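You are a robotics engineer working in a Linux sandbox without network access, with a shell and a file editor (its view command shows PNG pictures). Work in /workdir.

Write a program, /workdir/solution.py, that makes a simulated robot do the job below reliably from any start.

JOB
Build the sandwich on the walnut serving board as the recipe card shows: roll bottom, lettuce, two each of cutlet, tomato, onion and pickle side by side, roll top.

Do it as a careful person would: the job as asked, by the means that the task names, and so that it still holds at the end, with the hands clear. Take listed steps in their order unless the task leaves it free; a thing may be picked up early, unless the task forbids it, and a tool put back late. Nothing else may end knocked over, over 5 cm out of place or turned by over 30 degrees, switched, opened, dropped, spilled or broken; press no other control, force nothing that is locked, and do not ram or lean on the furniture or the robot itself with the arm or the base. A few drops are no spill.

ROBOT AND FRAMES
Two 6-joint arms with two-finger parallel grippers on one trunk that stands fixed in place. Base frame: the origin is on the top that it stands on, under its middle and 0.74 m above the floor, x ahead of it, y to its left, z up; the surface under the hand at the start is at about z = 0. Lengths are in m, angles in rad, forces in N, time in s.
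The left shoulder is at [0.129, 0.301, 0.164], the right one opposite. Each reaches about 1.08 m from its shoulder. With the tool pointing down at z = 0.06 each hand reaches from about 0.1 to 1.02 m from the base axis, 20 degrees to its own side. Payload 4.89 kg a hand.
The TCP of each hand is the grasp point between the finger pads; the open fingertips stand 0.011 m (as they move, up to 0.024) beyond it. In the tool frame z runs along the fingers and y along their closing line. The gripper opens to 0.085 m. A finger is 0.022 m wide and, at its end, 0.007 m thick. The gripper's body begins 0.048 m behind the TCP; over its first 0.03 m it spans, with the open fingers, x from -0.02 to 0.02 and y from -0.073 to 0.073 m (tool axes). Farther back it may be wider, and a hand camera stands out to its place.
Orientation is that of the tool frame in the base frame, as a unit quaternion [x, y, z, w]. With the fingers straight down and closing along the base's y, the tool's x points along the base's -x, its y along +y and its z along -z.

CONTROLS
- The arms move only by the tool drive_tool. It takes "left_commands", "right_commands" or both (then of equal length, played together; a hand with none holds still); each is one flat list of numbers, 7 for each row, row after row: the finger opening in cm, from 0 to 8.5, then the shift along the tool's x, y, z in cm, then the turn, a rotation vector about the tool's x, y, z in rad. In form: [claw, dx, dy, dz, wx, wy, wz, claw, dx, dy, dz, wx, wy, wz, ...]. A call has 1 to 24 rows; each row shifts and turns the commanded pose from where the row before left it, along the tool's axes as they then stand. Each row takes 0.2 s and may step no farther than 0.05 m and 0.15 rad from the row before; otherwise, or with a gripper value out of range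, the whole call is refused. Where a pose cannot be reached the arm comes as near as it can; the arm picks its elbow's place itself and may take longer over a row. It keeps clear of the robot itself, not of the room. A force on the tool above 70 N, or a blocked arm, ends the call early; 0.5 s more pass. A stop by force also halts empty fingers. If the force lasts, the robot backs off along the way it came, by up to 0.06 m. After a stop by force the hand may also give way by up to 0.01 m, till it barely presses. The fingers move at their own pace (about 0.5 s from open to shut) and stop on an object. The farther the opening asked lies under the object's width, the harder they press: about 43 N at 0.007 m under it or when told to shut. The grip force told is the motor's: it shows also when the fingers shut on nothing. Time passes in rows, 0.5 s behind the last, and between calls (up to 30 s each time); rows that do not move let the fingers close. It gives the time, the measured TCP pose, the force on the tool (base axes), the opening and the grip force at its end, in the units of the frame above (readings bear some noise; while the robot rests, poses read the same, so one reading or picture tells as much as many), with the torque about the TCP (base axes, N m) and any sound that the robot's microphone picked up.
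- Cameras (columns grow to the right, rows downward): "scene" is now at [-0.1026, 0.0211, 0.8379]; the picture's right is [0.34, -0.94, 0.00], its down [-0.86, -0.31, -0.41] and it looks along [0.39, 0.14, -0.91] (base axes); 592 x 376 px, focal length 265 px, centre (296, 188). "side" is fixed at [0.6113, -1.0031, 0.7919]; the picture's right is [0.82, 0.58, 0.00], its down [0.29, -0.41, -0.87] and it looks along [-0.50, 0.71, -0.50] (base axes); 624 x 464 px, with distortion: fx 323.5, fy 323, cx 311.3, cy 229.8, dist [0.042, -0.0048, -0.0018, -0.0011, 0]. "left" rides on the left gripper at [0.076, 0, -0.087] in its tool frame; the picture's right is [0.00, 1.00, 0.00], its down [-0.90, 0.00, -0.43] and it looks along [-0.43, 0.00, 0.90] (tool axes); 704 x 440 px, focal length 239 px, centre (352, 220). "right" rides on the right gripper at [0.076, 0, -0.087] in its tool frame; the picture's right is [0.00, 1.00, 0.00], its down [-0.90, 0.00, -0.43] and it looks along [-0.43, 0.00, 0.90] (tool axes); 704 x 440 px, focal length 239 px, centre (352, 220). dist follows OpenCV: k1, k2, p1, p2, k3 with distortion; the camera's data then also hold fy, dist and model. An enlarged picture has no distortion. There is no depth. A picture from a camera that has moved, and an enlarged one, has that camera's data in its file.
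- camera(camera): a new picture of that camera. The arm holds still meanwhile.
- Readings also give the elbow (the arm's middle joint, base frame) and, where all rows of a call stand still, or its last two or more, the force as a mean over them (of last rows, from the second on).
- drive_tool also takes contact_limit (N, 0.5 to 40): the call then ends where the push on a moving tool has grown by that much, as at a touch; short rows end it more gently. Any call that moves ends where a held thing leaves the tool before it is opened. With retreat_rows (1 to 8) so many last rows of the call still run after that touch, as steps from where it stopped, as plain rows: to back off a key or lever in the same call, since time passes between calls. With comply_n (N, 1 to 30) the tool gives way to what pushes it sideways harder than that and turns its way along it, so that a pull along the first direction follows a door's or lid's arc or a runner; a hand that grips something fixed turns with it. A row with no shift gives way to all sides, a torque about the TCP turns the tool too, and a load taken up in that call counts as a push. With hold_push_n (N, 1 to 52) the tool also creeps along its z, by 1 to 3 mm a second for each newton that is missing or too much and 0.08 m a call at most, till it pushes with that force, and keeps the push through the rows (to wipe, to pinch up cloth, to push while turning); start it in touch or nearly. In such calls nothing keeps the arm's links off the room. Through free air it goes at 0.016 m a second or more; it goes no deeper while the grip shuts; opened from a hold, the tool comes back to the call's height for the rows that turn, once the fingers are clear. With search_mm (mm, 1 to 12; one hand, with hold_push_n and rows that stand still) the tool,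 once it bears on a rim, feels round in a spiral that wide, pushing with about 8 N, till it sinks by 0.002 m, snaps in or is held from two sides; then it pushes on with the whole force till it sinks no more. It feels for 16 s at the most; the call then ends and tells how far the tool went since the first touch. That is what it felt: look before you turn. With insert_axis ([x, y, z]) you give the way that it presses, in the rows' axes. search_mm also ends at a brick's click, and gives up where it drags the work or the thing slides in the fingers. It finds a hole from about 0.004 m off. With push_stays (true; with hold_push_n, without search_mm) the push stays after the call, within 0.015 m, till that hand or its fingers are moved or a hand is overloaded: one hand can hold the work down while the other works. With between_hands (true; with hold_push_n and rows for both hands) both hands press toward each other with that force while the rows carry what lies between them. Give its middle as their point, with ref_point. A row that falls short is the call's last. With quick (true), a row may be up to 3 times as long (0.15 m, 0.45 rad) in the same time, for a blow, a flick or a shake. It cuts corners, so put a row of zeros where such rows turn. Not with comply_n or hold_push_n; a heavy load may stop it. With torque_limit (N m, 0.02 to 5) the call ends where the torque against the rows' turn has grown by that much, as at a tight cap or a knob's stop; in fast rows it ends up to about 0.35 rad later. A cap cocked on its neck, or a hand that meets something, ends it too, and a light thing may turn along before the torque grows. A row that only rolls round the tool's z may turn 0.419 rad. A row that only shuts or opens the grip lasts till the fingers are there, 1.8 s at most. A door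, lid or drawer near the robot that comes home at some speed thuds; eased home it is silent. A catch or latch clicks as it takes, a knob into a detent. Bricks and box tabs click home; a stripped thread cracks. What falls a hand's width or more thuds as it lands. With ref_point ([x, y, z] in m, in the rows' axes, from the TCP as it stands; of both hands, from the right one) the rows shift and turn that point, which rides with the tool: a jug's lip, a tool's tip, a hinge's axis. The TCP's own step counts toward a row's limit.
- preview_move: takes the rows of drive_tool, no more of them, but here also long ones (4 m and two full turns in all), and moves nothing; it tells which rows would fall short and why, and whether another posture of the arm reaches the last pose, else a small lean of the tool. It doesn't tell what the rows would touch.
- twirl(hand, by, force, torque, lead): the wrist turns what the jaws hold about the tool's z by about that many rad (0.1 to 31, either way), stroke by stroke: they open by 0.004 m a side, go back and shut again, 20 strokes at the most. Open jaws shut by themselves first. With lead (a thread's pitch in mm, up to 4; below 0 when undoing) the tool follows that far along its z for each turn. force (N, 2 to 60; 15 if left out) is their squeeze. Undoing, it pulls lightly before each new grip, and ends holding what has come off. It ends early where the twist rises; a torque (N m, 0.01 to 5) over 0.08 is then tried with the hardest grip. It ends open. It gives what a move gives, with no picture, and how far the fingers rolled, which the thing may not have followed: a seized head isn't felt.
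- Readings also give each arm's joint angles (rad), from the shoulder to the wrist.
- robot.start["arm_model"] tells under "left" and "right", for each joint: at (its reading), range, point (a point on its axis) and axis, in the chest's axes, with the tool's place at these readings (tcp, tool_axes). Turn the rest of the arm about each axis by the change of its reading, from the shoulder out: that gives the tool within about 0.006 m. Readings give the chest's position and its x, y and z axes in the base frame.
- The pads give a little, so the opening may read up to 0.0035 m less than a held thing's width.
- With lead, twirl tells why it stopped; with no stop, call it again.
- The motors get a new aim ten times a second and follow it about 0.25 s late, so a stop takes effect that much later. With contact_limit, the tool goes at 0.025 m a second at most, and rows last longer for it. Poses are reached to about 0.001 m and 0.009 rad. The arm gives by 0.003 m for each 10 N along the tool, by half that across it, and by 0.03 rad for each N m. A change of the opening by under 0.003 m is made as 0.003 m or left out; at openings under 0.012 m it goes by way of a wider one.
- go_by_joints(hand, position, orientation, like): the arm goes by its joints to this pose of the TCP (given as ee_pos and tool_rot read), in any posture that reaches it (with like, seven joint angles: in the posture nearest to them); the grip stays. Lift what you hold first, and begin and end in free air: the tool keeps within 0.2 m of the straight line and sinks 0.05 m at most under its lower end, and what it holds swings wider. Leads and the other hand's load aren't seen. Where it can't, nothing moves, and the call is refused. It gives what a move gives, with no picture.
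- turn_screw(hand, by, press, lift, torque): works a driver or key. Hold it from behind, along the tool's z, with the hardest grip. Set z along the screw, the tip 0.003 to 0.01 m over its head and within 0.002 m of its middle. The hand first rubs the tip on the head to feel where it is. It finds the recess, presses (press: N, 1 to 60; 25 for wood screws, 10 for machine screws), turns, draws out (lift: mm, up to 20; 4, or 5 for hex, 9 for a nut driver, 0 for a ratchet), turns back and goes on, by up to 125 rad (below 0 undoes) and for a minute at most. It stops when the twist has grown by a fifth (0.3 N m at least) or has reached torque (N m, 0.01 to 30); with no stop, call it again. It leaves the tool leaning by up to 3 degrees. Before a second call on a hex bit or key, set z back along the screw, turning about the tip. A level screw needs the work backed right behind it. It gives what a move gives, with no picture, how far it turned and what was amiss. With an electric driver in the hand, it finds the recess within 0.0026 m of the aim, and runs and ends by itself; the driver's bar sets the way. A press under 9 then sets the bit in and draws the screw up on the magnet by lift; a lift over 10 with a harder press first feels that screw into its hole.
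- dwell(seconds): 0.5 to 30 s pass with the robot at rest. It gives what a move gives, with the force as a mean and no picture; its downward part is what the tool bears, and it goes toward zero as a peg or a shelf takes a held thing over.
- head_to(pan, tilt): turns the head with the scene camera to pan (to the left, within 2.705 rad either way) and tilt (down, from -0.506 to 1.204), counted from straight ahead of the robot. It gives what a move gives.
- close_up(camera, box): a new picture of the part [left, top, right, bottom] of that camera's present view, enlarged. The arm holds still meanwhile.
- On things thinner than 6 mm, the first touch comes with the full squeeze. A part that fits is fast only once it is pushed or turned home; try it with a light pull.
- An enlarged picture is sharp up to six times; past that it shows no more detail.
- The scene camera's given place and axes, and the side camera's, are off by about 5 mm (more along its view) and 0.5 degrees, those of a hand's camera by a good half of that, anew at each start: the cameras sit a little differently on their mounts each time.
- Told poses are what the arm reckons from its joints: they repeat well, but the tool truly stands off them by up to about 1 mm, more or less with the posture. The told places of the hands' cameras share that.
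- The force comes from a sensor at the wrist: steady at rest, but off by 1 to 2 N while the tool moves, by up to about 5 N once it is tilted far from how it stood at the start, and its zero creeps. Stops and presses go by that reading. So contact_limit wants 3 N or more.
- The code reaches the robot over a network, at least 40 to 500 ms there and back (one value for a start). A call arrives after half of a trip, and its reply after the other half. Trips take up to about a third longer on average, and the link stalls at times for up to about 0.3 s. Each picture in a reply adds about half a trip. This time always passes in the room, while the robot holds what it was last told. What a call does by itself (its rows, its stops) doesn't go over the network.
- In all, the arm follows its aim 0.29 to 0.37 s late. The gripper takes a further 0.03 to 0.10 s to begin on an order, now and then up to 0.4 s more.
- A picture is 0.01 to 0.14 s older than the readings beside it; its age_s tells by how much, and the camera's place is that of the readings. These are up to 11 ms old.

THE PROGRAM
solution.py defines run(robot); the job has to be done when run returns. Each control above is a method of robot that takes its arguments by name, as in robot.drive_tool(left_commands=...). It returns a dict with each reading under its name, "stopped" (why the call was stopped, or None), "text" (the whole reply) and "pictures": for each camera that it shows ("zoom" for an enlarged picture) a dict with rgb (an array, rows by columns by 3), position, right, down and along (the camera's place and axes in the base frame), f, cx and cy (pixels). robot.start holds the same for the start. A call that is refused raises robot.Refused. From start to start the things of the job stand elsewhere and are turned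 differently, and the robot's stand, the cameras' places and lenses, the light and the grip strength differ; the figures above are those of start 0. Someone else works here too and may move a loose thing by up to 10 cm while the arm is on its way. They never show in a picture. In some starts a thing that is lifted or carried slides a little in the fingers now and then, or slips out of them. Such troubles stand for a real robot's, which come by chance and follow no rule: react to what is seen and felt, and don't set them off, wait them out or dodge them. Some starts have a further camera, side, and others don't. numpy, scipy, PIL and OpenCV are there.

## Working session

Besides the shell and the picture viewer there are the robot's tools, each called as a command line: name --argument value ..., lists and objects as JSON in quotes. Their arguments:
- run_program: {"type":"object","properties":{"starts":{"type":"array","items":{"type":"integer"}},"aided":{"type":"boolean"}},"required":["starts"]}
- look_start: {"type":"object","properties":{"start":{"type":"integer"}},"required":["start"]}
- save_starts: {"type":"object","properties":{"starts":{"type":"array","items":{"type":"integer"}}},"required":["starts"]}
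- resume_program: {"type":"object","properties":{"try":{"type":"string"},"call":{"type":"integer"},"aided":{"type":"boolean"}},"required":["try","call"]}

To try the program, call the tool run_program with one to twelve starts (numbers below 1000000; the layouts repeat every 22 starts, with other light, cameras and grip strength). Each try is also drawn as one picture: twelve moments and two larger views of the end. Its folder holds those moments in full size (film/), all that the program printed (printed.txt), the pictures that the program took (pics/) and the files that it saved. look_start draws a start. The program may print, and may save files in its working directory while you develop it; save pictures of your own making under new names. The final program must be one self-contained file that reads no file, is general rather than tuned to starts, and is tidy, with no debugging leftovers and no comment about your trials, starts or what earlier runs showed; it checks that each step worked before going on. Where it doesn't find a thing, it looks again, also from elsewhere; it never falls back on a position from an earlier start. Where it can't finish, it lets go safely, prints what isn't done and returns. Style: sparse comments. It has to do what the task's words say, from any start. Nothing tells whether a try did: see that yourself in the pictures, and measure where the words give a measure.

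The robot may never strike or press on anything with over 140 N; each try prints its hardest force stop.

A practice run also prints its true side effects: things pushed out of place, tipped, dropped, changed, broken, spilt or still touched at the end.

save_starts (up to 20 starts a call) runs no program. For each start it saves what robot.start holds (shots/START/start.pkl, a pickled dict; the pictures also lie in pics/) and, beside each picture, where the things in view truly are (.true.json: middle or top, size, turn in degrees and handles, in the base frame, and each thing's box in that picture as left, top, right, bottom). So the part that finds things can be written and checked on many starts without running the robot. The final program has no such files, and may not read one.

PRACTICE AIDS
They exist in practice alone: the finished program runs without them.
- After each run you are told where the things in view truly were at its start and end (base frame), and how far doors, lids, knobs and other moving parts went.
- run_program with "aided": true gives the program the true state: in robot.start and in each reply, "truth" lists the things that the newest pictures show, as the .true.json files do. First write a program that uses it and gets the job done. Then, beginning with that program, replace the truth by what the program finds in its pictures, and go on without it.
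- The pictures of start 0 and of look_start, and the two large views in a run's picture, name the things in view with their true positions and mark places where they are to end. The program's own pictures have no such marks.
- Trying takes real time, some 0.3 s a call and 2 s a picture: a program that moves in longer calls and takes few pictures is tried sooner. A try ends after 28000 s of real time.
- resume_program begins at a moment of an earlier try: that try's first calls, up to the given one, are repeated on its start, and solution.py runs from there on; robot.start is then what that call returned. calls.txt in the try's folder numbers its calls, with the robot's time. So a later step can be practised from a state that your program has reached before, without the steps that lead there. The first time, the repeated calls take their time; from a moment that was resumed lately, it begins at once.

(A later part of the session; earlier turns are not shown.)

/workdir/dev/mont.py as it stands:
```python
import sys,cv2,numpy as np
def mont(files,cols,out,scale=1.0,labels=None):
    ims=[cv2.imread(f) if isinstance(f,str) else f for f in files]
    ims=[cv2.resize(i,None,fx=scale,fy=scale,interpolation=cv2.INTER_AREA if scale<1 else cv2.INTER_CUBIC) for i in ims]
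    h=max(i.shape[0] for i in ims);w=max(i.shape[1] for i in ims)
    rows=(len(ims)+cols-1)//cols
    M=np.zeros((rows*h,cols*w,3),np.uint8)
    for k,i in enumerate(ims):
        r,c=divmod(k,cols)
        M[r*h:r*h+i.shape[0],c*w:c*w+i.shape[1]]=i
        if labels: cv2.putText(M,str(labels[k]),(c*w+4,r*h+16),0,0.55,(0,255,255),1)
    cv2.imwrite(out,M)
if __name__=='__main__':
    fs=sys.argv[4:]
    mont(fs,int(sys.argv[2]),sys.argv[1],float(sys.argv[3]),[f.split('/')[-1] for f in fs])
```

```bash
cd /workdir; cat src/f_cook.py
```

```text
class Cook:
    """Builds the sandwich layer by layer, checking each piece in pictures before it takes the next."""

    def __init__(self, robot):
        self.arms = [Arm(robot, "left"), Arm(robot, "right")]
        self.card = self.board = None
        self.axis = level(0, 0, 0)      # the sandwich in the board's frame
        self.layers = []                # the kinds of the finished layers
        self.filled = []                # the places taken in the layer being laid
        self.laid = set()               # the places of that layer where a piece was let go
        self.tried = []                 # the grasps that failed in that layer
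        self.sightings = []
        self.setbacks = self.doubts = 0

    @property
    def height(self):
        return BOARD.height + sum(kind.height for kind in self.layers)

    def slot(self, kind, offset):
        place = self.board.pose @ self.axis @ level(offset, 0, 0)
        return Piece(kind, place.at_height(self.height + kind.height / 2))

    def stack(self):
        """Corner points of a hull round the sandwich so far."""
        top = self.height + max([piece.kind.height for piece in self.filled], default=0.0)
        corners = [box((-0.095, 0.095), (-0.04, 0.04), (BOARD.height, min(top, 0.04))), box((-0.09, 0.09), (-0.03, 0.03), [top])]
        return (self.board.pose @ self.axis).at_height(0).apply(np.vstack(corners))

    def from_stack(self, points):
        """How far the points lie beside and above the sandwich."""
        local = np.abs((self.board.pose @ self.axis).inverse().apply(points)[:, :2]) - [0.095, 0.04]
        return np.linalg.norm(np.maximum(local, 0), axis=1), points[:, 2] - self.stack()[:, 2].max()

    # Moving

    def is_clear(self, pose, opening, margin=0.012):
        bulk = pose.apply(hand_bulk(opening))
        if self.board and np.max(self.from_stack(bulk), axis=0).min() < margin:
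            return False
        points = np.vstack([bulk, pose.apply(tip_corners(opening))])
        return bulk[:, 2].min() > 0.028 and (self.card is None or self.card.gap(points) > margin)

    def floor(self, arm, xy):
        """The least height at which the hand may travel over this place."""
        if self.board is None:
            return 0.36 if self.card is None else 0.16
        hang, radius = 0.035, 0.08
        if arm.load:
            hang += arm.load.kind.sag
            radius = max(radius, arm.load.kind.length / 2 + 0.02)
        beside, above = self.from_stack(np.array([[*xy, 0.0]]))
        return hang + max(0.042 if arm.load else 0.06, 0.008 - above[0] - 0.5 * max(0.0, beside[0] - radius))

    def route(self, arm, goal, beyond=()):
        """A way to the goal that the arm can go and that clears the card, or None."""
        def floor(xy):
            return self.floor(arm, xy)

        middle = Pose(np.array([0.33, (arm.pose.p[1] + goal.p[1]) / 2, max(arm.pose.p[2], goal.p[2])]), goal.R)
        plans = [([], [arm.pose, goal]), ([], [arm.pose, middle, goal])]
        if self.is_tight(arm.pose):
            back = self.way_back(arm)
            plans.append((back, [back[-1], goal]))
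        for lead, stops in plans:
            way = lead + [pose for a, b in zip(stops, stops[1:]) for pose in arm.sweep(a, b, floor)]
            if self.clears_card(arm, way) and arm.reaches(way + list(beyond)):
                return way
        return None

    def is_tight(self, pose):
        """Whether the hand is close to the robot's mast or to an arm's base."""
        return min(apart(pose.p, place) for place in [(0, 0)] + [arm.base for arm in self.arms]) < 0.28

    def way_back(self, arm):
        """The way by which the hand came into a tight place, backwards."""
        way = []
        for pose in arm.trail[::-1]:
            pose = pose.at_height(max(pose.p[2], self.floor(arm, pose.p[:2])))
            if not way or not pose.is_near(way[-1], 0.04, 0.2):
                way.append(pose)
            if len(way) > 8 or not self.is_tight(pose):
                break
        return way

    def clears_card(self, arm, way):
        if self.card is None:
            return True
        points = np.vstack([hand_bulk(arm.opening), tip_corners(arm.opening)] + ([arm.load.points] if arm.load else []))
        least = min(0.012, self.card.gap(arm.pose.apply(points)) - 0.002)
        return all(self.card.gap(pose.apply(points)) > least for pose in arm.rows(way, 0.1))

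    def go(self, arm, goal):
        way = self.route(arm, goal)
        if way is None:
            raise Trouble(f"the {arm.side} arm has no way to where it is needed")
        self.travel(arm, way)

    @staticmethod
    def travel(arm, way):
        stop = arm.follow(way)
        if stop:
            raise Trouble(f"the {arm.side} arm was stopped: {stop}")

    def park(self, arm, ahead=False):
        """Puts the arm aside, or high ahead of its base, which turns its shoulder the other way."""
        goal = hand_down(0.40, 0.286 * arm.sign, 0.64) if ahead else hand_down(0.16, 0.76 * arm.sign, 0.36, 1.2 * arm.sign)
        if np.linalg.norm(arm.pose.p - goal.p) < 0.01:
            return
        other = self.other(arm)
        if arm is not self.arm and apart(other.pose.p, arm.base) < 0.45:
            xy = [0.33, 0.05 * other.sign]
            self.go(other, Pose(np.array([*xy, self.floor(other, xy)]), other.pose.R))
        self.go(arm, goal)

    def other(self, arm):
        return self.arms[arm is self.arms[0]]

    def use(self, arm, other_ahead=False):
        self.park(self.other(arm), other_ahead)
        self.arm = arm
        return arm

    def parkings(self, arm, point):
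        """Whether to park the other arm ahead: first not, then so, where its shoulder may be in the way."""
        return (False, True) if apart(point, self.other(arm).base) < 0.35 else (False,)

    def arms_for(self, point):
        """The arms in the order in which they suit this place; the one at work has a head start."""
        return sorted(self.arms, key=lambda arm: apart(point, arm.base) - 0.25 * (arm is self.arm))

    # Looking

    def surveys(self, arms):
        """Pictures of the whole table, then of the corners that the arms hide in those."""
        for x, y, z, yaw in ((0.27, 0.33, 0.45, 0.0), (0.20, 0.13, 0.30, -1.0), (0.37, 0.42, 0.28, 0.0), (0.28, 0.66, 0.32, 0.8)):
            for arm in arms:
                goal = hand_down(x, y * arm.sign, z, yaw * arm.sign)
                if self.card is None and z < 0.4:
                    goal = goal.at_height(0.4)
                way = self.route(self.use(arm), goal)
                if way:
                    self.travel(arm, way)
                    yield arm.look()

    def remember(self, piece):
        known = [old for old in self.sightings if old.kind is piece.kind and apart(old.pose.p, piece.pose.p) < 0.03]
        if piece.score > 0.45 and all(piece.score > old.score for old in known):
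            self.sightings = [old for old in self.sightings if old not in known] + [piece]

    def note(self, view):
        """Remembers the loose food that a picture of the table shows."""
        without = [self.card.points] + ([self.stack()] if self.layers else [])
        for kind in FOODS:
            if kind not in self.layers:
                for piece in spot(view, kind, 0.7 * kind.height + 0.005, TABLE, without):
                    self.remember(piece)

    def look_pair(self, piece, enlarge=True):
        """Two pictures of the piece from a little apart; from another side after each doubt."""
        height = 0.19 if piece.kind is BOARD else 0.13
        for arm in self.arms_for(piece.pose.p):
            out = piece.pose.p[:2] - self.use(arm).base
            inward = np.arcsin(np.clip((0.26 - np.linalg.norm(out)) / (height + WRIST_TO_TCP), 0.0, 0.5))
            swings = np.roll([0.0, 0.6, -0.6, 1.2, -1.2], -self.doubts)
            for pitch, swing in product((inward, inward + 0.2 if inward else -0.3), swings):
                about = level(*piece.pose.p, np.arctan2(out[1], out[0]) + swing) @ leaning(0, pitch)
                first, second = sorted((about @ hand_down(0.04, side, height) for side in (-0.045, 0.045)),
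                                       key=lambda pose: apart(pose.p, arm.pose.p))
                if all(arm.strain(pose) < np.inf and self.is_clear(pose, FULL_OPENING) for pose in (first, second)):
                    way = self.route(arm, first, [second])
                    if way:
                        views = []
                        for leg in (way, [second]):
                            self.travel(arm, leg)
                            views.append(arm.look(piece if enlarge else None))
                        return views
        raise Trouble(f"neither arm can get a look at the {piece.kind.name}")

    def look_past_glare(self, piece, views):
        """A further picture from round about the piece, away from the first of the views, which has the worst glare."""
        arm = self.arm
        about = Pose(piece.pose.p, views[-1].tool.R @ DOWN)
        poses = [about @ leaning(roll, pitch) @ about.inverse() @ view.tool
                 for view in views for roll, pitch in ((0.4, 0), (-0.4, 0), (0, 0.4), (0, -0.4))]
        for pose in sorted(poses, key=lambda pose: pose.tilt / 8 - np.linalg.norm(pose.p - views[0].tool.p)):
            if (min(np.linalg.norm(pose.p - view.tool.p) for view in views) > 0.045 and pose.tilt < 0.7
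                    and arm.strain(pose) < np.inf and self.is_clear(pose, FULL_OPENING)):
                way = self.route(arm, pose)
                if way:
                    self.travel(arm, way)
                    return arm.look(piece)
        return None

    def inspect(self, guess, without):
        """The exact pose of the piece near the guess, or None, and the two pictures that show it best."""
        def clarity(view):
            return found[view].score if found[view] else 0.0

        found = {view: spot_near(view, guess, without) for view in self.look_pair(guess)}
        views = sorted(found, key=clarity)
        while guess.kind.is_round and len(views) < 4 and found[views[-1]] and clarity(views[-2]) < 0.7:
            view = self.look_past_glare(found[views[-1]], views)
            if view is None:
                break
            found[view] = spot_near(view, guess, without)
            views = sorted(found, key=clarity)
        views = views[-2:]
        return measure([found[view] for view in views], views, without) if found[views[0]] else None, views

    def get_bearings(self):
        for arm in self.arms:
            self.park(arm)
        views = []
        for view in self.surveys(self.arms[::-1]):
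            views.append(view)
            self.card = find_card(views) if len(views) > 1 else None
            if self.card:
                break
        else:
            raise Trouble("the recipe card wasn't found")
        for view in views:
            self.note(view)
        self.find_board(views[::-1])

    def find_board(self, views=()):
        for view in chain(views, self.surveys(self.arms_for(self.arm.pose.p))):
            for guess in spot(view, BOARD, 0.012, TABLE, [self.card.points]):
                board, _ = self.inspect(guess, [self.card.points])
                if board:
                    turned = self.board is not None and abs(wrap(board.pose.yaw - self.board.pose.yaw)) > np.pi / 2
                    self.board = replace(board, pose=board.pose @ level(0, 0, 0, np.pi * turned))
                    return
        raise Trouble("the serving board wasn't found")

    def track_board(self, views, without=()):
        """Follows small changes in where the board is seen. False if it isn't there any more."""
        board = fit_outline(self.board, views, [0.005, 0.005, 0, 0, 0, 0.03], [self.stack(), *without])
        if board.score > 0.6:
            self.board = board
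        return board.score > 0.6

    def find(self, kind):
        """A loose piece of this kind, measured from close by, and the pictures of it. Strays on the board come first."""
        for view in chain([None], self.surveys(self.arms_for(self.arm.pose.p))):
            if view:
                self.note(view)
            for guess in sorted((piece for piece in self.sightings if piece.kind is kind), reverse=True,
                                key=lambda piece: piece.score + self.board.covers(piece.pose.p, 0.02)):
                self.sightings.remove(guess)
                piece, views = self.inspect(guess, [self.card.points] + [piece.points for piece in self.filled])
                if piece:
                    return piece, views
                self.doubts += 1
        raise Trouble(f"no loose {kind.name} was found")

    # Handling

    def effort(self, arm, grasp, slot):
        """How ill a grasp suits this arm, which is to carry the piece to the slot."""
        tried = sum(grasp.pose.is_near(old.pose, 0.03, 0.7) for old in self.tried)
        crowded = sum(max(0.0, 0.35 - apart(point, self.other(arm).base)) for point in (grasp.pose.p, slot.pose.p))
        return grasp.cost + arm.strain(grasp.pose) + 0.4 * tried + 0.6 * (arm is not self.arm) + 8 * crowded

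    def approach(self, piece, views, slot):
        """Brings a hand over the piece, ready for the best grasp that an arm can reach with room to spare."""
        options = [grasp for grasp in grasps(piece, views) if self.is_clear(grasp.pose, grasp.opening, 0.006)]
        back = piece.pose.R[:, 2] * (piece.kind.height + 0.014 + max(0.0, -piece.kind.tips))
        efforts = {arm: {grasp: self.effort(arm, grasp, slot) for grasp in options} for arm in self.arms}
        arms = sorted(self.arms, key=lambda arm: min(efforts[arm].values(), default=0.0))
        for limit, arm in product((3.0, 10.0), arms):
            choice = sorted((grasp for grasp in options if efforts[arm][grasp] < limit), key=efforts[arm].get)
            toward = np.append(self.other(arm).base - piece.pose.p[:2], 0.0)
            room = [yawed(side) @ toward * 0.006 / np.linalg.norm(toward) + UP * z for side, z in ((1, 0), (-1, 0), (-1, 0.07), (1, 0.07))]
            for other_ahead, grasp in product(self.parkings(arm, piece.pose.p), choice[:int(7 * limit)]):
                way = self.route(self.use(arm, other_ahead), grasp.pose.shifted(back), [grasp.pose.shifted(by) for by in room])
                if way:
                    arm.opening = grasp.opening
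                    self.travel(arm, way)
                    return arm, grasp
        raise Trouble(f"neither arm reaches the {piece.kind.name}")

    def seize(self, piece, views, slot):
        """Takes hold of the piece where it lies."""
        kind = piece.kind
        arm, grasp = self.approach(piece, views, slot)
        self.tried.append(grasp)
        freedom = [0.002, 0.002, 0, 0, 0, 0.0 if kind.is_round else 0.02]
        seen = fit_outline(piece, [arm.look()], freedom, reaches=(0.008, 0.004, 0.003))
        if seen.score < 0.4 or seen.miss(piece) > 0.006:
            raise Trouble(f"the {kind.name} is no longer where it was")
        goal = seen.pose @ piece.pose.inverse() @ grasp.pose
        normal = piece.pose.R[:, 2]
        self.travel(arm, [goal.shifted(normal * ((arm.pose.p - goal.p) @ normal - 0.006))])
        short = arm.feel_down(goal)
        if short is not None:
            if short > 0.004:
                raise Trouble(f"a finger met something beside the {kind.name}")
            self.travel(arm, [arm.pose.shifted(normal * 0.002)])
        arm.grip(kind)
        arm.load = replace(seen, pose=arm.pose.inverse() @ seen.pose)
        arm.taken_at = arm.pose
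        return arm

    def pick(self, piece, views, slot):
        arm = self.seize(piece, views, slot)
        self.carry(arm, [arm.pose.shifted(piece.pose.R[:, 2] * (0.02 + piece.kind.sag))], 0.05)

    def ease_down(self, piece, views, slot):
        """Slides a piece that leans too much for a firm hold off what it leans on."""
        arm = self.seize(piece, views, slot)
        downhill = piece.pose.R[:, 2] * [1, 1, 0]
        downhill *= 0.75 * piece.kind.width / np.linalg.norm(downhill)
        arm.follow([arm.pose.shifted(downhill)], 0.02, contact_limit=4.0)
        self.release(arm)
        self.remember(replace(piece, pose=piece.pose.shifted(downhill)))

    def carry(self, arm, way, speed=0.12):
        stop = arm.follow(way, speed)
        if stop or arm.grip_force < 0.25 * arm.load.kind.hold:
            self.check_load(arm)
        return not stop

    def check_load(self, arm):
        """Finds the held piece in a picture. Returns that picture."""
        kind, view = arm.load.kind, arm.look()
        held = replace(arm.load, pose=view.tool @ arm.load.pose)
        between = view.share(kind.looks)[view.covered([held.pose.apply(kind.surface * [0.5, 0.6, 1])])]
        if arm.grip_force < 0.25 * kind.hold or (kind is LETTUCE and np.nan_to_num(between).mean() < 0.3):
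            arm.load = None
            raise Trouble(f"the {kind.name} slipped from the fingers")
        if kind is not LETTUCE:
            freedom = [0.003, 0.003, 0.001, 0.03, 0.03, 0.0] if kind.is_round else [0.005, 0.001, 0.001, 0.02, 0.05, 0.02]
            held = fit_outline(held, [view], freedom)
            if held.score > 0.5:
                arm.load = replace(held, pose=view.tool.inverse() @ held.pose)
        return view

    def hand_for(self, arm, place):
        """The hand's pose that sets its load down on the place, with the fingertips above what is beneath."""
        pose = place @ arm.load.pose.inverse()
        lowest = pose.apply(tip_corners(arm.opening))[:, 2].min()
        return pose.shifted(UP * max(0.001, self.height + 0.0015 - lowest))

    def way_to_slot(self, arm, offset):
        """A way that carries the load to over its place, and the turn that the load has there."""
        kind = arm.load.kind
        slot = self.slot(kind, offset).pose
        spins = np.linspace(0, 2 * np.pi, 16 if kind.is_round else 2, endpoint=False)
        goals = [(spin, self.hand_for(arm, slot @ level(0, 0, 0, spin))) for spin in spins]
        goals.sort(key=lambda goal: arm.strain(goal[1]) + 0.1 * abs(arm.attitude(goal[1])[0] - arm.attitude(arm.pose)[0])
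                   + 0.4 * abs(goal[1].R[:, 1] @ slot.R[:, 0]))
        for other_ahead, (spin, goal) in product(self.parkings(arm, slot.p), goals):
            if arm.strain(goal) < np.inf and self.is_clear(goal, kind.width + 0.016, 0.003):
                way = self.route(self.use(arm, other_ahead), goal.shifted(UP * (0.018 + kind.sag)), [goal])
                if way:
                    return way, spin
        raise Trouble(f"the {arm.side} arm can't bring the {kind.name} to its place")

    def bring(self, arm, offset):
        for _ in range(3):
            way, spin = self.way_to_slot(arm, offset)
            if self.carry(arm, way):
                return spin
        raise Trouble(f"the {arm.side} arm was stopped on its way to the board")

    def place(self, offset):
        arm = self.arm
        kind = arm.load.kind
        spin = self.bring(arm, offset)
        view = self.check_load(arm)
        if not self.track_board([view], [view.tool.apply(arm.load.points)]):
            raise Trouble("the board is no longer where it was")
        goal = self.hand_for(arm, self.slot(kind, offset).pose @ level(0, 0, 0, spin))
        self.carry(arm, [goal.shifted(UP * (0.014 + kind.sag))], 0.05)
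        arm.feel_down(goal)
        self.release(arm)
        self.laid.add(offset)
        self.tried = []

    def release(self, arm):
        if arm.load:
            arm.set_opening(arm.load.kind.width + 0.016)
            arm.load = None
        elif arm.opening < FULL_OPENING:
            arm.set_opening(arm.opening + 0.01)
        arm.follow([arm.pose.shifted(UP * 0.04)], 0.08)
        arm.opening = FULL_OPENING

    def let_go(self):
        """Puts a piece that is still held back where it was taken, and lifts the hand clear."""
        arm = self.arm
        if arm.load:
            way = self.route(arm, arm.taken_at.shifted(UP * 0.02))
            if way and not arm.follow(way, 0.12):
                arm.feel_down(arm.taken_at)
            else:
                arm.feel_down(arm.pose.at_height(arm.taken_at.p[2]))
        self.release(arm)

    # Building

    def lies_well(self, piece, offset):
        slot = self.slot(piece.kind, offset)
        play = piece.kind.play * min(2.0, 1 + 0.25 * self.setbacks)
        return piece.score > 0.5 and piece.miss(slot) < play and abs(piece.pose.p[2] - slot.pose.p[2]) < 0.006

    def check_layer(self, kind, offsets):
        """Looks at the sandwich. Returns the places of this layer that are still to be filled."""
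        views = self.look_pair(self.slot(kind, 0.0), enlarge=False)
        if not self.track_board(views):
            self.find_board()
            views = self.look_pair(self.slot(kind, 0.0), enlarge=False)
        self.filled, empty = [], []
        for offset in offsets:
            piece = fit_outline(self.slot(kind, offset), views, [0.01, 0.01, 0.005, 0.1, 0.1, 0.0 if kind.is_round else 0.1])
            if self.lies_well(piece, offset) and any(is_its_colour(piece, view) for view in views):
                self.filled.append(piece)
            else:
                empty.append(offset)
        plan = Plan.round_about(self.board.pose.p, 0.2)
        without = [self.card.points] + [piece.points for piece in self.filled]
        for view, z in product(views, (self.height, BOARD.height)) if empty else ():
            for piece in spot(view, kind, z + kind.height / 2, plan, without):
                if self.board.covers(piece.pose.p, 0.02):
                    self.remember(piece)
        for offset in self.laid.intersection(empty):
            self.remember(replace(self.slot(kind, offset), score=1.0))
        self.laid.difference_update(empty)
        return empty

    def lay(self, kind, offsets):
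        empty, self.setbacks, self.doubts = list(offsets), 0, 0
        while empty:
            if self.setbacks > 7:
                raise Trouble(f"the {kind.name} couldn't be laid")
            piece, views = self.find(kind)
            offset = min(empty, key=lambda offset: apart(self.slot(kind, offset).pose.p, piece.pose.p))
            if self.lies_well(piece, offset):
                self.filled.append(piece)
                self.laid.add(offset)
                empty.remove(offset)
                continue
            try:
                if not kind.is_round and abs(piece.pose.R[2, 1]) > 0.24 and self.setbacks % 3 < 2:
                    self.setbacks += 1
                    self.ease_down(piece, views, self.slot(kind, offset))
                    continue
                self.pick(piece, views, self.slot(kind, offset))
                self.place(offset)
            except Trouble as trouble:
                print(f"Trying again: {trouble}.")
                self.let_go()
                self.remember(piece)
            before, empty = empty, self.check_layer(kind, offsets)
            if len(empty) >= len(before):
                self.setbacks += 1
                self.doubts += 1
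        if kind is ROLL_BOTTOM:
            roll = self.board.pose.inverse() @ self.filled[0].pose
            self.axis = level(*roll.p[:2], 0, roll.yaw)
        self.layers.append(kind)
        self.filled, self.laid = [], set()

    def build(self):
        self.get_bearings()
        for kind, offsets in RECIPE:
            self.lay(kind, offsets)

    def stand_back(self):
        if self.arm.load:
            self.let_go()
        for arm in self.arms_for(self.arm.pose.p):
            self.park(arm)


def run(robot):
    cook = Cook(robot)
    for step in (cook.build, cook.stand_back):
        try:
            step()
        except (Trouble, robot.Refused) as trouble:
            print(f"Stopped: {trouble}.")
    missing = [kind.name for kind, _ in RECIPE if kind not in cook.layers]
    print("Not done: " + ", ".join(missing) + "." if missing else "The sandwich is built.")
```

```bash
cd /workdir; cat dev/harness.py; echo ------; cat dev/exp1.py; echo -----; cat dev/ed.py dev/mk.sh dev/lg.sh; cat dev/lib.py | head -60
```

```text
# ---------------- development harness ----------------
import pickle, time, traceback
_real_run = run
_S = dict(truth={}, clock=0, n=0, views=[], events=[])
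_f = open('log.txt', 'w')
def _log(*a):
    _f.write('%6.1f ' % _S['clock'] + ' '.join(str(x) for x in a) + '\n'); _f.flush()
_print = print
def print(*a):
    _print('%.0f' % _S['clock'], *a); _log('PRINT', *a)
_TN = {'cutlet': 'fried cutlet', 'onion slice': 'red onion slice', 'serving board': 'walnut serving board'}
def _truth(piece):
    ts = [t for t in _S['truth'] if t['name'] == _TN.get(piece.kind.name, piece.kind.name)]
    return min(ts, key=lambda t: np.linalg.norm(np.array(t['centre']) - piece.pose.p)) if ts else None
def _d(piece):
    if piece is None: return 'None'
    s = '%s %s yaw %.0f tilt %.1f q %.2f' % (piece.kind.name, (piece.pose.p * 1000).round(), np.degrees(piece.pose.yaw), np.degrees(piece.pose.tilt), piece.score)
    t = _truth(piece)
    if t:
        s += ' | err %s' % ((piece.pose.p - t['centre']) * 1000).round(1)
        if 'yaw' in t:
            if not piece.kind.is_round: s += ' dyaw %.1f' % np.degrees(wrap(piece.pose.yaw - np.radians(t['yaw'] + 90 * (piece.kind is CUTLET)), np.pi))
            s += ' true tilt %s' % t.get('tilt')
    return s
class _Robot:
    def __init__(s, r): s.r = r; s.start = r.start; s.Refused = r.Refused; s.calls = 0
    def __getattr__(s, name):
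        def call(**k):
            s.calls += 1
            try: rep = getattr(s.r, name)(**k)
            except s.Refused as e:
                _log('REFUSED', name, e); raise
            _S['clock'] = rep.get('clock', _S['clock']); _S['rep'] = rep
            if name in ('camera', 'close_up'):
                _S['n'] += 1; _S['truth'] = rep.get('truth') or []
                for p in rep['pictures'].values(): p['_n'] = _S['n']
            if name == 'preview_move' and 'fall short' in rep['text']: _log('  preview:', rep['text'][:230].replace('\n', ' '))
            if rep.get('stopped'): _log('  STOP call', s.calls, rep['stopped'])
            if name == 'drive_tool' and ('sound' in rep['text'] or 'thud' in rep['text']): _log('  SOUND', [l for l in rep['text'].split('\n') if 'sound' in l or 'thud' in l])
            return rep
        return call
_vi = View.__init__
def _view_init(s, picture, seat, mount, opening, gain):
    _vi(s, picture, seat, mount, opening, gain); s.n = picture.get('_n')
    _S['views'].append(dict(n=s.n, seat=(seat.p, seat.R), mount=mount, opening=opening, gain=gain, truth=_S['truth']))
View.__init__ = _view_init
def _pk(p): return None if p is None else (p.kind.name, p.pose.p, p.pose.R, p.score)
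def _wrapf(name):
    f = globals()[name]
    def g(piece, views, *a, **k):
        r = f(piece, views, *a, **k)
        who = traceback.extract_stack()[-2].name
        _log('  ', name, 'in', who, [v.n for v in views], _d(r))
        _S['events'].append(dict(f=name, who=who, piece=_pk(piece[0] if isinstance(piece, list) else piece), views=[v.n for v in views], a=a, k=k, r=_pk(r)))
        return r
    globals()[name] = g
for _n in ('fit_outline', 'measure'): _wrapf(_n)
def _wrapm(cls, name, after=None):
    f = getattr(cls, name)
    def g(s, *a, **k):
        if not after: _log(name, 'call', _R.calls, *[getattr(x, 'name', getattr(x, 'side', '')) for x in a])
        r = f(s, *a, **k)
        if after: _log('  ', name, after(s, a, r))
        return r
    setattr(cls, name, g)
for _n in ('find', 'pick', 'ease_down', 'place', 'check_layer', 'let_go', 'stand_back'): _wrapm(Cook, _n)
_wrapm(Cook, 'approach', lambda s, a, r: '%s open %.3f cost %.2f tool tilt %.0f twist %.2f at %s' % (r[0].side, r[1].opening, r[1].cost, np.degrees(r[1].pose.tilt), r[0].attitude(r[1].pose)[2], r[1].pose.p.round(4)))
_wrapm(Cook, 'carry', lambda s, a, r: '%s force %.2f width %.4f' % (r, a[0].grip_force, a[0].width))
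_wrapm(Cook, 'check_layer', lambda s, a, r: 'empty %s misses %s' % (r, [float(round(min(p.miss(s.slot(a[0], o)) for o in a[1]) * 1000, 1)) for p in s.filled]))
_wrapm(Arm, 'feel_down', lambda s, a, r: 'touch %s off %s' % (r and round(r * 1000, 1), ((s.pose.p - a[0].p) * 1000).round(1)))
_wrapm(Arm, 'set_opening', lambda s, a, r: '%.4f -> %.4f force %.2f fz %.1f' % (s.opening, s.width, s.grip_force, _S['rep'][s.side + '_ft_force'][2]))
_wrapm(Cook, 'look_past_glare', lambda s, a, r: r and 'view %d tilt %.2f' % (r.n, r.tool.tilt))
_sn = spot_near
def spot_near(view, guess, without=()):
    r = _sn(view, guess, without)
    if r is None or r.score < 0.7: _log('   spot_near', view.n, guess.kind.name, (guess.pose.p * 1000).round(), r and round(float(r.score), 2))
    return r
def run(robot):
    global _R
    _R = _Robot(robot); t0 = time.time()
    try: _real_run(_R)
    except Exception:
        _print(traceback.format_exc()); _log(traceback.format_exc())
    _log('real', round(time.time() - t0), 'cpu', round(time.process_time()), 'calls', _R.calls)
    pickle.dump(dict(views=_S['views'], events=_S['events']), open('log.pkl', 'wb'))
------

def _exp(robot):
    cook = Cook(robot); cook.get_bearings()
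    if abs(cook.board.pose.p[1]) < 0.02:
        for i in range(3):
            cook.sightings = [Piece(CUTLET, level(0.206, 0.145, 0.016), 1.0)]
            piece, views = cook.find(CUTLET)
            if abs(piece.pose.R[2, 1]) > 0.24:
                cook.ease_down(piece, views, cook.slot(CUTLET, 0.0)); piece, views = cook.find(CUTLET)
            try:
                cook.pick(piece, views, cook.slot(CUTLET, 0.0)); cook.arm.look(); cook.place(0.0); print('held', i); break
            except Trouble as t:
                print(t); cook.let_go()
        cook.check_layer(CUTLET, [0.0])
    else:
        piece, views = cook.find(LETTUCE)
        cook.pick(piece, views, cook.slot(LETTUCE, 0.0)); arm = cook.arm
        cook.go(arm, Pose(np.array([0.42, 0.64, 0.07]), arm.pose.R)); cook.release(arm)
        cook.sightings = [Piece(LETTUCE, level(0.42, 0.64, 0.002), 1.0)]
        piece, views = cook.find(LETTUCE); print('dropped, call', _R.calls)
_real_run = _exp
-----
def edit(p,*pairs):
    s=open(p).read()
    for a,b in pairs:
        assert s.count(a)==1,(p,a,s.count(a))
        s=s.replace(a,b)
    open(p,'w').write(s)
def between(p,a,b,new):
    s=open(p).read(); i=s.index(a); j=s.index(b,i) if b else len(s); open(p,'w').write(s[:i]+new+s[j:])
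#!/bin/sh
cd /workdir; cat src/[a-z]_*.py $@ > solution.py; python3 -m pyflakes solution.py 2>/dev/null; python3 -c "import solution"; wc -l solution.py
#!/bin/sh
# run from to
awk -v a=$2 -v b=$3 '$1+0>=a && $1+0<=b' /workdir/runs/$1/log.txt | grep -v "in measure\|track_board.*q [01].[089]\|carry True" | sed 's/the commanded pose is now the measured one//; s/fit_outline in //; s/ hand would fall short//' | awk '{k=$2 $3} k==p && $2=="preview:" {n++; next} {if(n)print "      (+" n " previews)"; n=0; p=k; print}' | cut -c1-${4:-170}
import sys,glob,os,pickle,json,time
sys.path.insert(0,'/workdir/dev')
from mont import mont
PARTS=sorted(glob.glob('/workdir/src/[a-z]_*.py'))
for _p in PARTS: exec(compile(open(_p).read(),_p,'exec'),globals())
KN={'roll bottom':ROLL_BOTTOM,'roll top':ROLL_TOP,'lettuce leaf':LETTUCE,'fried cutlet':CUTLET,'tomato slice':TOMATO,'red onion slice':ONION,'pickle chip':PICKLE,'walnut serving board':BOARD}
KK={k.name:k for k in KN.values()}; TN={k.name:n for n,k in KN.items()}
def tpose(t):
    if 'yaw' not in t:
        c=np.array(t.get('own_corners') or t['corners'])[:,:2]; c=c-c.mean(0); d=np.linalg.svd(c)[2][0]; return level(*t['centre'],np.arctan2(d[1],d[0]))
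    return level(*t['centre'],np.radians(t['yaw']+(90 if t['name']=='fried cutlet' else 0)))
class Run:
    def __init__(s,run):
        s.run=run=glob.glob(run)[0]; L=pickle.load(open(run+'/log.pkl','rb')); s.V={v['n']:v for v in L['views']}; s.events=L['events']
        s.files=[f for f in sorted(glob.glob(run+'/pics/*.png'),key=lambda f:int(os.path.basename(f).split('_')[0])) if not os.path.basename(f).startswith('000')]
    def pic(s,n):
        f=s.files[n-1]; c=json.load(open(f[:-4]+'.json')); p={k:(np.array(v) if isinstance(v,list) else v) for k,v in c.items()}
        p['rgb']=cv2.imread(f)[:,:,::-1].copy(); return p
    def view(s,n,dm=0):
        v=s.V[n]; w=View(s.pic(n),Pose(*v['seat']),v['mount']+dm,v['opening'],v['gain']); w.truth=v['truth']; w.n=n; return w
def unpk(p): return None if p is None else Piece(KK[p[0]],Pose(p[1],p[2]),p[3])
def truth_of(piece,truth):
    ts=[t for t in truth if t['name']==TN[piece.kind.name]]
    return min(ts,key=lambda t:np.linalg.norm(np.array(t['centre'])-piece.pose.p)) if ts else None
def bgr(view): return np.clip(view.rgb[:,:,::-1]*1.15,0,255).astype(np.uint8).copy()
def draw(im,view,piece,col=(0,255,255)):
    uv=view.project(piece.points); cv2.polylines(im,[(uv[ConvexHull(uv).vertices]*16).astype(np.int32)],True,col,1,cv2.LINE_AA,4)
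def show(run,ns,cols=2,scale=1.0,out='/workdir/dev/m1.png',plain=False):
    R=Run(run) if isinstance(run,str) else run; ims=[]
    for n in ns:
        v=R.view(n); im=bgr(v)
        if not plain:
            for e in R.events:
                if n in e['views'] and e['r']: draw(im,v,unpk(e['r']),(0,255,255) if e['r'][3]>.5 else (0,0,255))
        ims.append(im)
    mont(ims,cols,out,scale,list(ns))
if __name__=='__main__': show('/workdir/runs/'+sys.argv[1],[int(a) for a in sys.argv[2:]],2 if len(sys.argv)<9 else 3,1.0 if len(sys.argv)<9 else .75)
```

```bash
cd /workdir; dev/lg.sh 014_start64 0 170 220
```

```text
  37.0    measure in inspect [6, 4] serving board [350.   1.   8.] yaw 90 tilt 0.0 q 1.00 | err [-0.1  0.8  0. ] dyaw -0.2 true tilt 0
  37.0 find call 19 cutlet
  43.2    measure in inspect [10, 8] cutlet [206. 145.  17.] yaw 166 tilt 28.0 q 1.00 | err [0.1 0.1 0. ] dyaw -2.0 true tilt 27
  43.2 ease_down call 26   
  48.5    approach left open 0.071 cost 1.47 tool tilt 28 twist 0.71 at [0.2038 0.1358 0.0349]
  48.5    seize [11] cutlet [207. 145.  17.] yaw 166 tilt 28.0 q 1.00 | err [0.5 0.2 0.1] dyaw -2.0 true tilt 27
  54.4    feel_down touch None off [-0.   0.6 -0.2]
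  55.5    set_opening 0.0514 -> 0.0519 force 2.20 fz 1.8
  60.1    set_opening 0.0710 -> 0.0714 force 0.00 fz 0.8
  61.8 find call 35 cutlet
  67.4    measure in inspect [13, 15] cutlet [205. 136.  15.] yaw 166 tilt 20.7 q 1.00 | err [ 0.8  1.  -0.4] dyaw -1.8 true tilt 20
  67.4 pick call 42   
  74.6    approach left open 0.071 cost 0.68 tool tilt 21 twist -2.47 at [0.203  0.1296 0.0321]
  74.6    seize [16] cutlet [205. 137.  15.] yaw 166 tilt 20.7 q 1.00 | err [ 1.3  1.6 -0.2] dyaw -1.6 true tilt 20
  80.7    feel_down touch None off [0.3 0.1 0.6]
  82.5   STOP call 48 stopped in row 1 (left hand): the held thing left the tool; 
  82.5    set_opening 0.0514 -> 0.0515 force 1.70 fz 1.5
  83.6    set_opening 0.0590 -> 0.0589 force 0.00 fz 0.7
  85.0    set_opening 0.0502 -> 0.0495 force 3.20 fz 8.4
  86.5 PRINT the cutlet slipped from the fingers
  86.5 let_go call 52
  88.1    set_opening 0.0602 -> 0.0608 force 0.00 fz 0.3
  89.8 find call 54 cutlet
  97.3    measure in inspect [19, 21] cutlet [206. 136.  14.] yaw 165 tilt 19.9 q 1.00 | err [ 0.8  0.5 -1. ] dyaw -2.2 true tilt 20
  97.3 ease_down call 61   
 102.3    approach left open 0.071 cost 0.68 tool tilt 20 twist 0.63 at [0.2041 0.1303 0.0316]
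 102.3    seize [22] cutlet [206. 137.  14.] yaw 165 tilt 19.9 q 1.00 | err [ 1.4  0.7 -0.9] dyaw -2.0 true tilt 20
 108.2    feel_down touch None off [-0.3 -0.1 -0.1]
 109.4    set_opening 0.0514 -> 0.0526 force 3.50 fz 3.9
 110.5   STOP call 68 stopped in row 4 (left hand): the held thing left the tool; 
 112.1    set_opening 0.0710 -> 0.0714 force 0.10 fz 0.5
 113.9 find call 70 cutlet
 119.4    measure in inspect [26, 24] cutlet [205. 130.   8.] yaw 166 tilt 0.0 q 1.00 | err [1.  0.5 0. ] dyaw -1.7 true tilt 0
 119.4 pick call 77   
 126.4    approach left open 0.071 cost 1.84 tool tilt 0 twist -2.70 at [0.205  0.1305 0.0232]
 126.4    seize [27] cutlet [206. 131.   8.] yaw 166 tilt 0.0 q 1.00 | err [1.7 1.1 0. ] dyaw -1.6 true tilt 0
 131.8   STOP call 82 stopped in row 15 (left hand): the force on the tool changed by as much as was asked; the commanded pose now lies on the row's line, as far along as the tool got
 131.8    feel_down touch 6.1 off [ 0.1 -0.4  6.1]
 131.8 PRINT a finger met something beside the cutlet
 131.8 let_go call 82
 133.0    set_opening 0.0810 -> 0.0811 force 0.10 fz -0.1
 134.7 find call 84 cutlet
 142.3    measure in inspect [29, 31] cutlet [205. 130.   8.] yaw 166 tilt 0.0 q 1.00 | err [0.7 0.4 0. ] dyaw -2.2 true tilt 0
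 142.3 pick call 91   
 147.4    approach left open 0.071 cost 2.30 tool tilt 0 twist 0.43 at [0.2047 0.1304 0.0232]
 147.4    seize [32] cutlet [205. 130.   8.] yaw 166 tilt 0.0 q 1.00 | err [0.9 0.1 0. ] dyaw -2.0 true tilt 0
 152.8   STOP call 96 stopped in row 15 (left hand): the force on the tool changed by as much as was asked; the commanded pose now lies on the row's line, as far along as the tool got
 152.8    feel_down touch 5.7 off [ 0.9 -0.4  5.6]
 152.8 PRINT a finger met something beside the cutlet
 152.8 let_go call 96
 154.0    set_opening 0.0810 -> 0.0811 force 0.10 fz -0.9
 155.8 check_layer call 98 cutlet 
 160.6    check_layer [33, 34] cutlet [350.   1.  24.] yaw 90 tilt 0.0 q 0.00 | err [ -60.5 -181.3    4. ] dyaw 79.7 true tilt 21
 160.6    check_layer empty [0.0] misses []
 160.6 real 141 cpu 17 calls 103
```

```bash
cd /workdir; dev/lg.sh 014_start86 0 170 200; python3 dev/lib.py 014_start64 8 11 13 16 24 27
```

```text
  34.6    measure in inspect [4, 6] serving board [348.  -1.   8.] yaw 90 tilt 0.0 q 1.00 | err [-1.9 -1.2  0. ] dyaw 0.1 true tilt 0
  34.6 find call 19 cutlet
  39.9    measure in inspect [8, 10] cutlet [205. 144.  16.] yaw 166 tilt 27.1 q 1.00 | err [-1.2 -1.3 -1.1] dyaw -1.8 true tilt 27
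  39.9 ease_down call 26   
  44.7    approach left open 0.071 cost 1.51 tool tilt 27 twist 0.70 at [0.2027 0.1344 0.0346]
  44.7    seize [11] cutlet [207. 145.  17.] yaw 167 tilt 27.1 q 1.00 | err [ 0.7 -0.3 -0.4] dyaw -1.3 true tilt 27
  50.3    feel_down touch None off [ 0.5  0.1 -0.2]
  51.4    set_opening 0.0514 -> 0.0521 force 1.10 fz 1.4
  52.5    set_opening 0.0590 -> 0.0589 force 0.00 fz 0.3
  53.6    set_opening 0.0502 -> 0.0513 force 1.40 fz 1.1
  54.7    set_opening 0.0590 -> 0.0593 force 0.10 fz 0.5
  55.8    set_opening 0.0490 -> 0.0509 force 2.80 fz 3.3
  57.0   STOP call 37 stopped in row 4 (left hand): the held thing left the tool; 
  58.1    set_opening 0.0710 -> 0.0711 force 0.10 fz -0.3
  59.8 find call 39 cutlet
  64.8    measure in inspect [15, 13] cutlet [203. 135.  15.] yaw 166 tilt 18.5 q 1.00 | err [-1.3 -0.  -0.3] dyaw -0.7 true tilt 19
  64.8 pick call 46   
  71.4    approach left open 0.071 cost 0.74 tool tilt 18 twist -2.50 at [0.2016 0.1296 0.0312]
  71.4    seize [16] cutlet [205. 137.  16.] yaw 166 tilt 18.5 q 1.00 | err [0.5 2.1 0.6] dyaw -0.5 true tilt 19
  76.9    feel_down touch None off [-0.  -0.1 -0.1]
  78.0    set_opening 0.0514 -> 0.0528 force 2.50 fz 1.2
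  79.0   STOP call 53 stopped in row 3 (left hand): the held thing left the tool; 
  79.0 PRINT the cutlet slipped from the fingers
  79.0 let_go call 54
  80.3    set_opening 0.0614 -> 0.0612 force 0.10 fz 0.0
  82.0 find call 56 cutlet
  89.0    measure in inspect [19, 21] cutlet [203. 136.  15.] yaw 165 tilt 20.1 q 1.00 | err [-0.9 -0.7  0. ] dyaw -1.7 true tilt 20
  89.0 ease_down call 63   
  93.6    approach left open 0.071 cost 0.57 tool tilt 20 twist 0.65 at [0.2016 0.1304 0.0317]
  93.6    seize [22] cutlet [205. 137.  15.] yaw 165 tilt 20.1 q 1.00 | err [ 0.6 -0.3  0.3] dyaw -1.5 true tilt 20
  99.4    feel_down touch None off [ 0.1 -0.4 -0.1]
 100.5    set_opening 0.0514 -> 0.0528 force 2.60 fz 0.7
 105.2    set_opening 0.0710 -> 0.0714 force 0.00 fz -0.1
 107.0 find call 72 cutlet
 111.9    measure in inspect [24, 26] cutlet [193.  98.   8.] yaw 166 tilt 0.0 q 1.00 | err [-0.4  0.   0. ] dyaw -1.1 true tilt 0
 111.9 pick call 79   
 116.5    approach left open 0.071 cost 0.11 tool tilt 0 twist 0.54 at [0.1926 0.098  0.0232]
 116.5    seize [27] cutlet [194.  98.   8.] yaw 166 tilt 0.0 q 1.00 | err [ 1.1 -0.   0. ] dyaw -1.1 true tilt 0
 122.1    feel_down touch None off [-0.2 -0.1 -0.1]
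 123.2    set_opening 0.0514 -> 0.0528 force 1.90 fz 1.3
 124.8 place call 87 
 128.7    check_load [29] cutlet [347.  -1.  43.] yaw 90 tilt 4.3 q 1.00 | err [-0.9  0.3  0.2] dyaw -1.4 true tilt 0
 133.1    feel_down touch None off [-0.1 -0.3  0.3]
 134.2    set_opening 0.0710 -> 0.0714 force 0.10 fz 0.7
 135.9 PRINT held 1
 135.9 check_layer call 94 cutlet 
 139.9    check_layer [30, 31] cutlet [348.   3.  23.] yaw 91 tilt 2.1 q 1.00 | err [-0.3 -1.2 -1. ] dyaw -0.4 true tilt 0
 139.9    check_layer empty [] misses [3.9]
 139.9 real 128 cpu 15 calls 99
```

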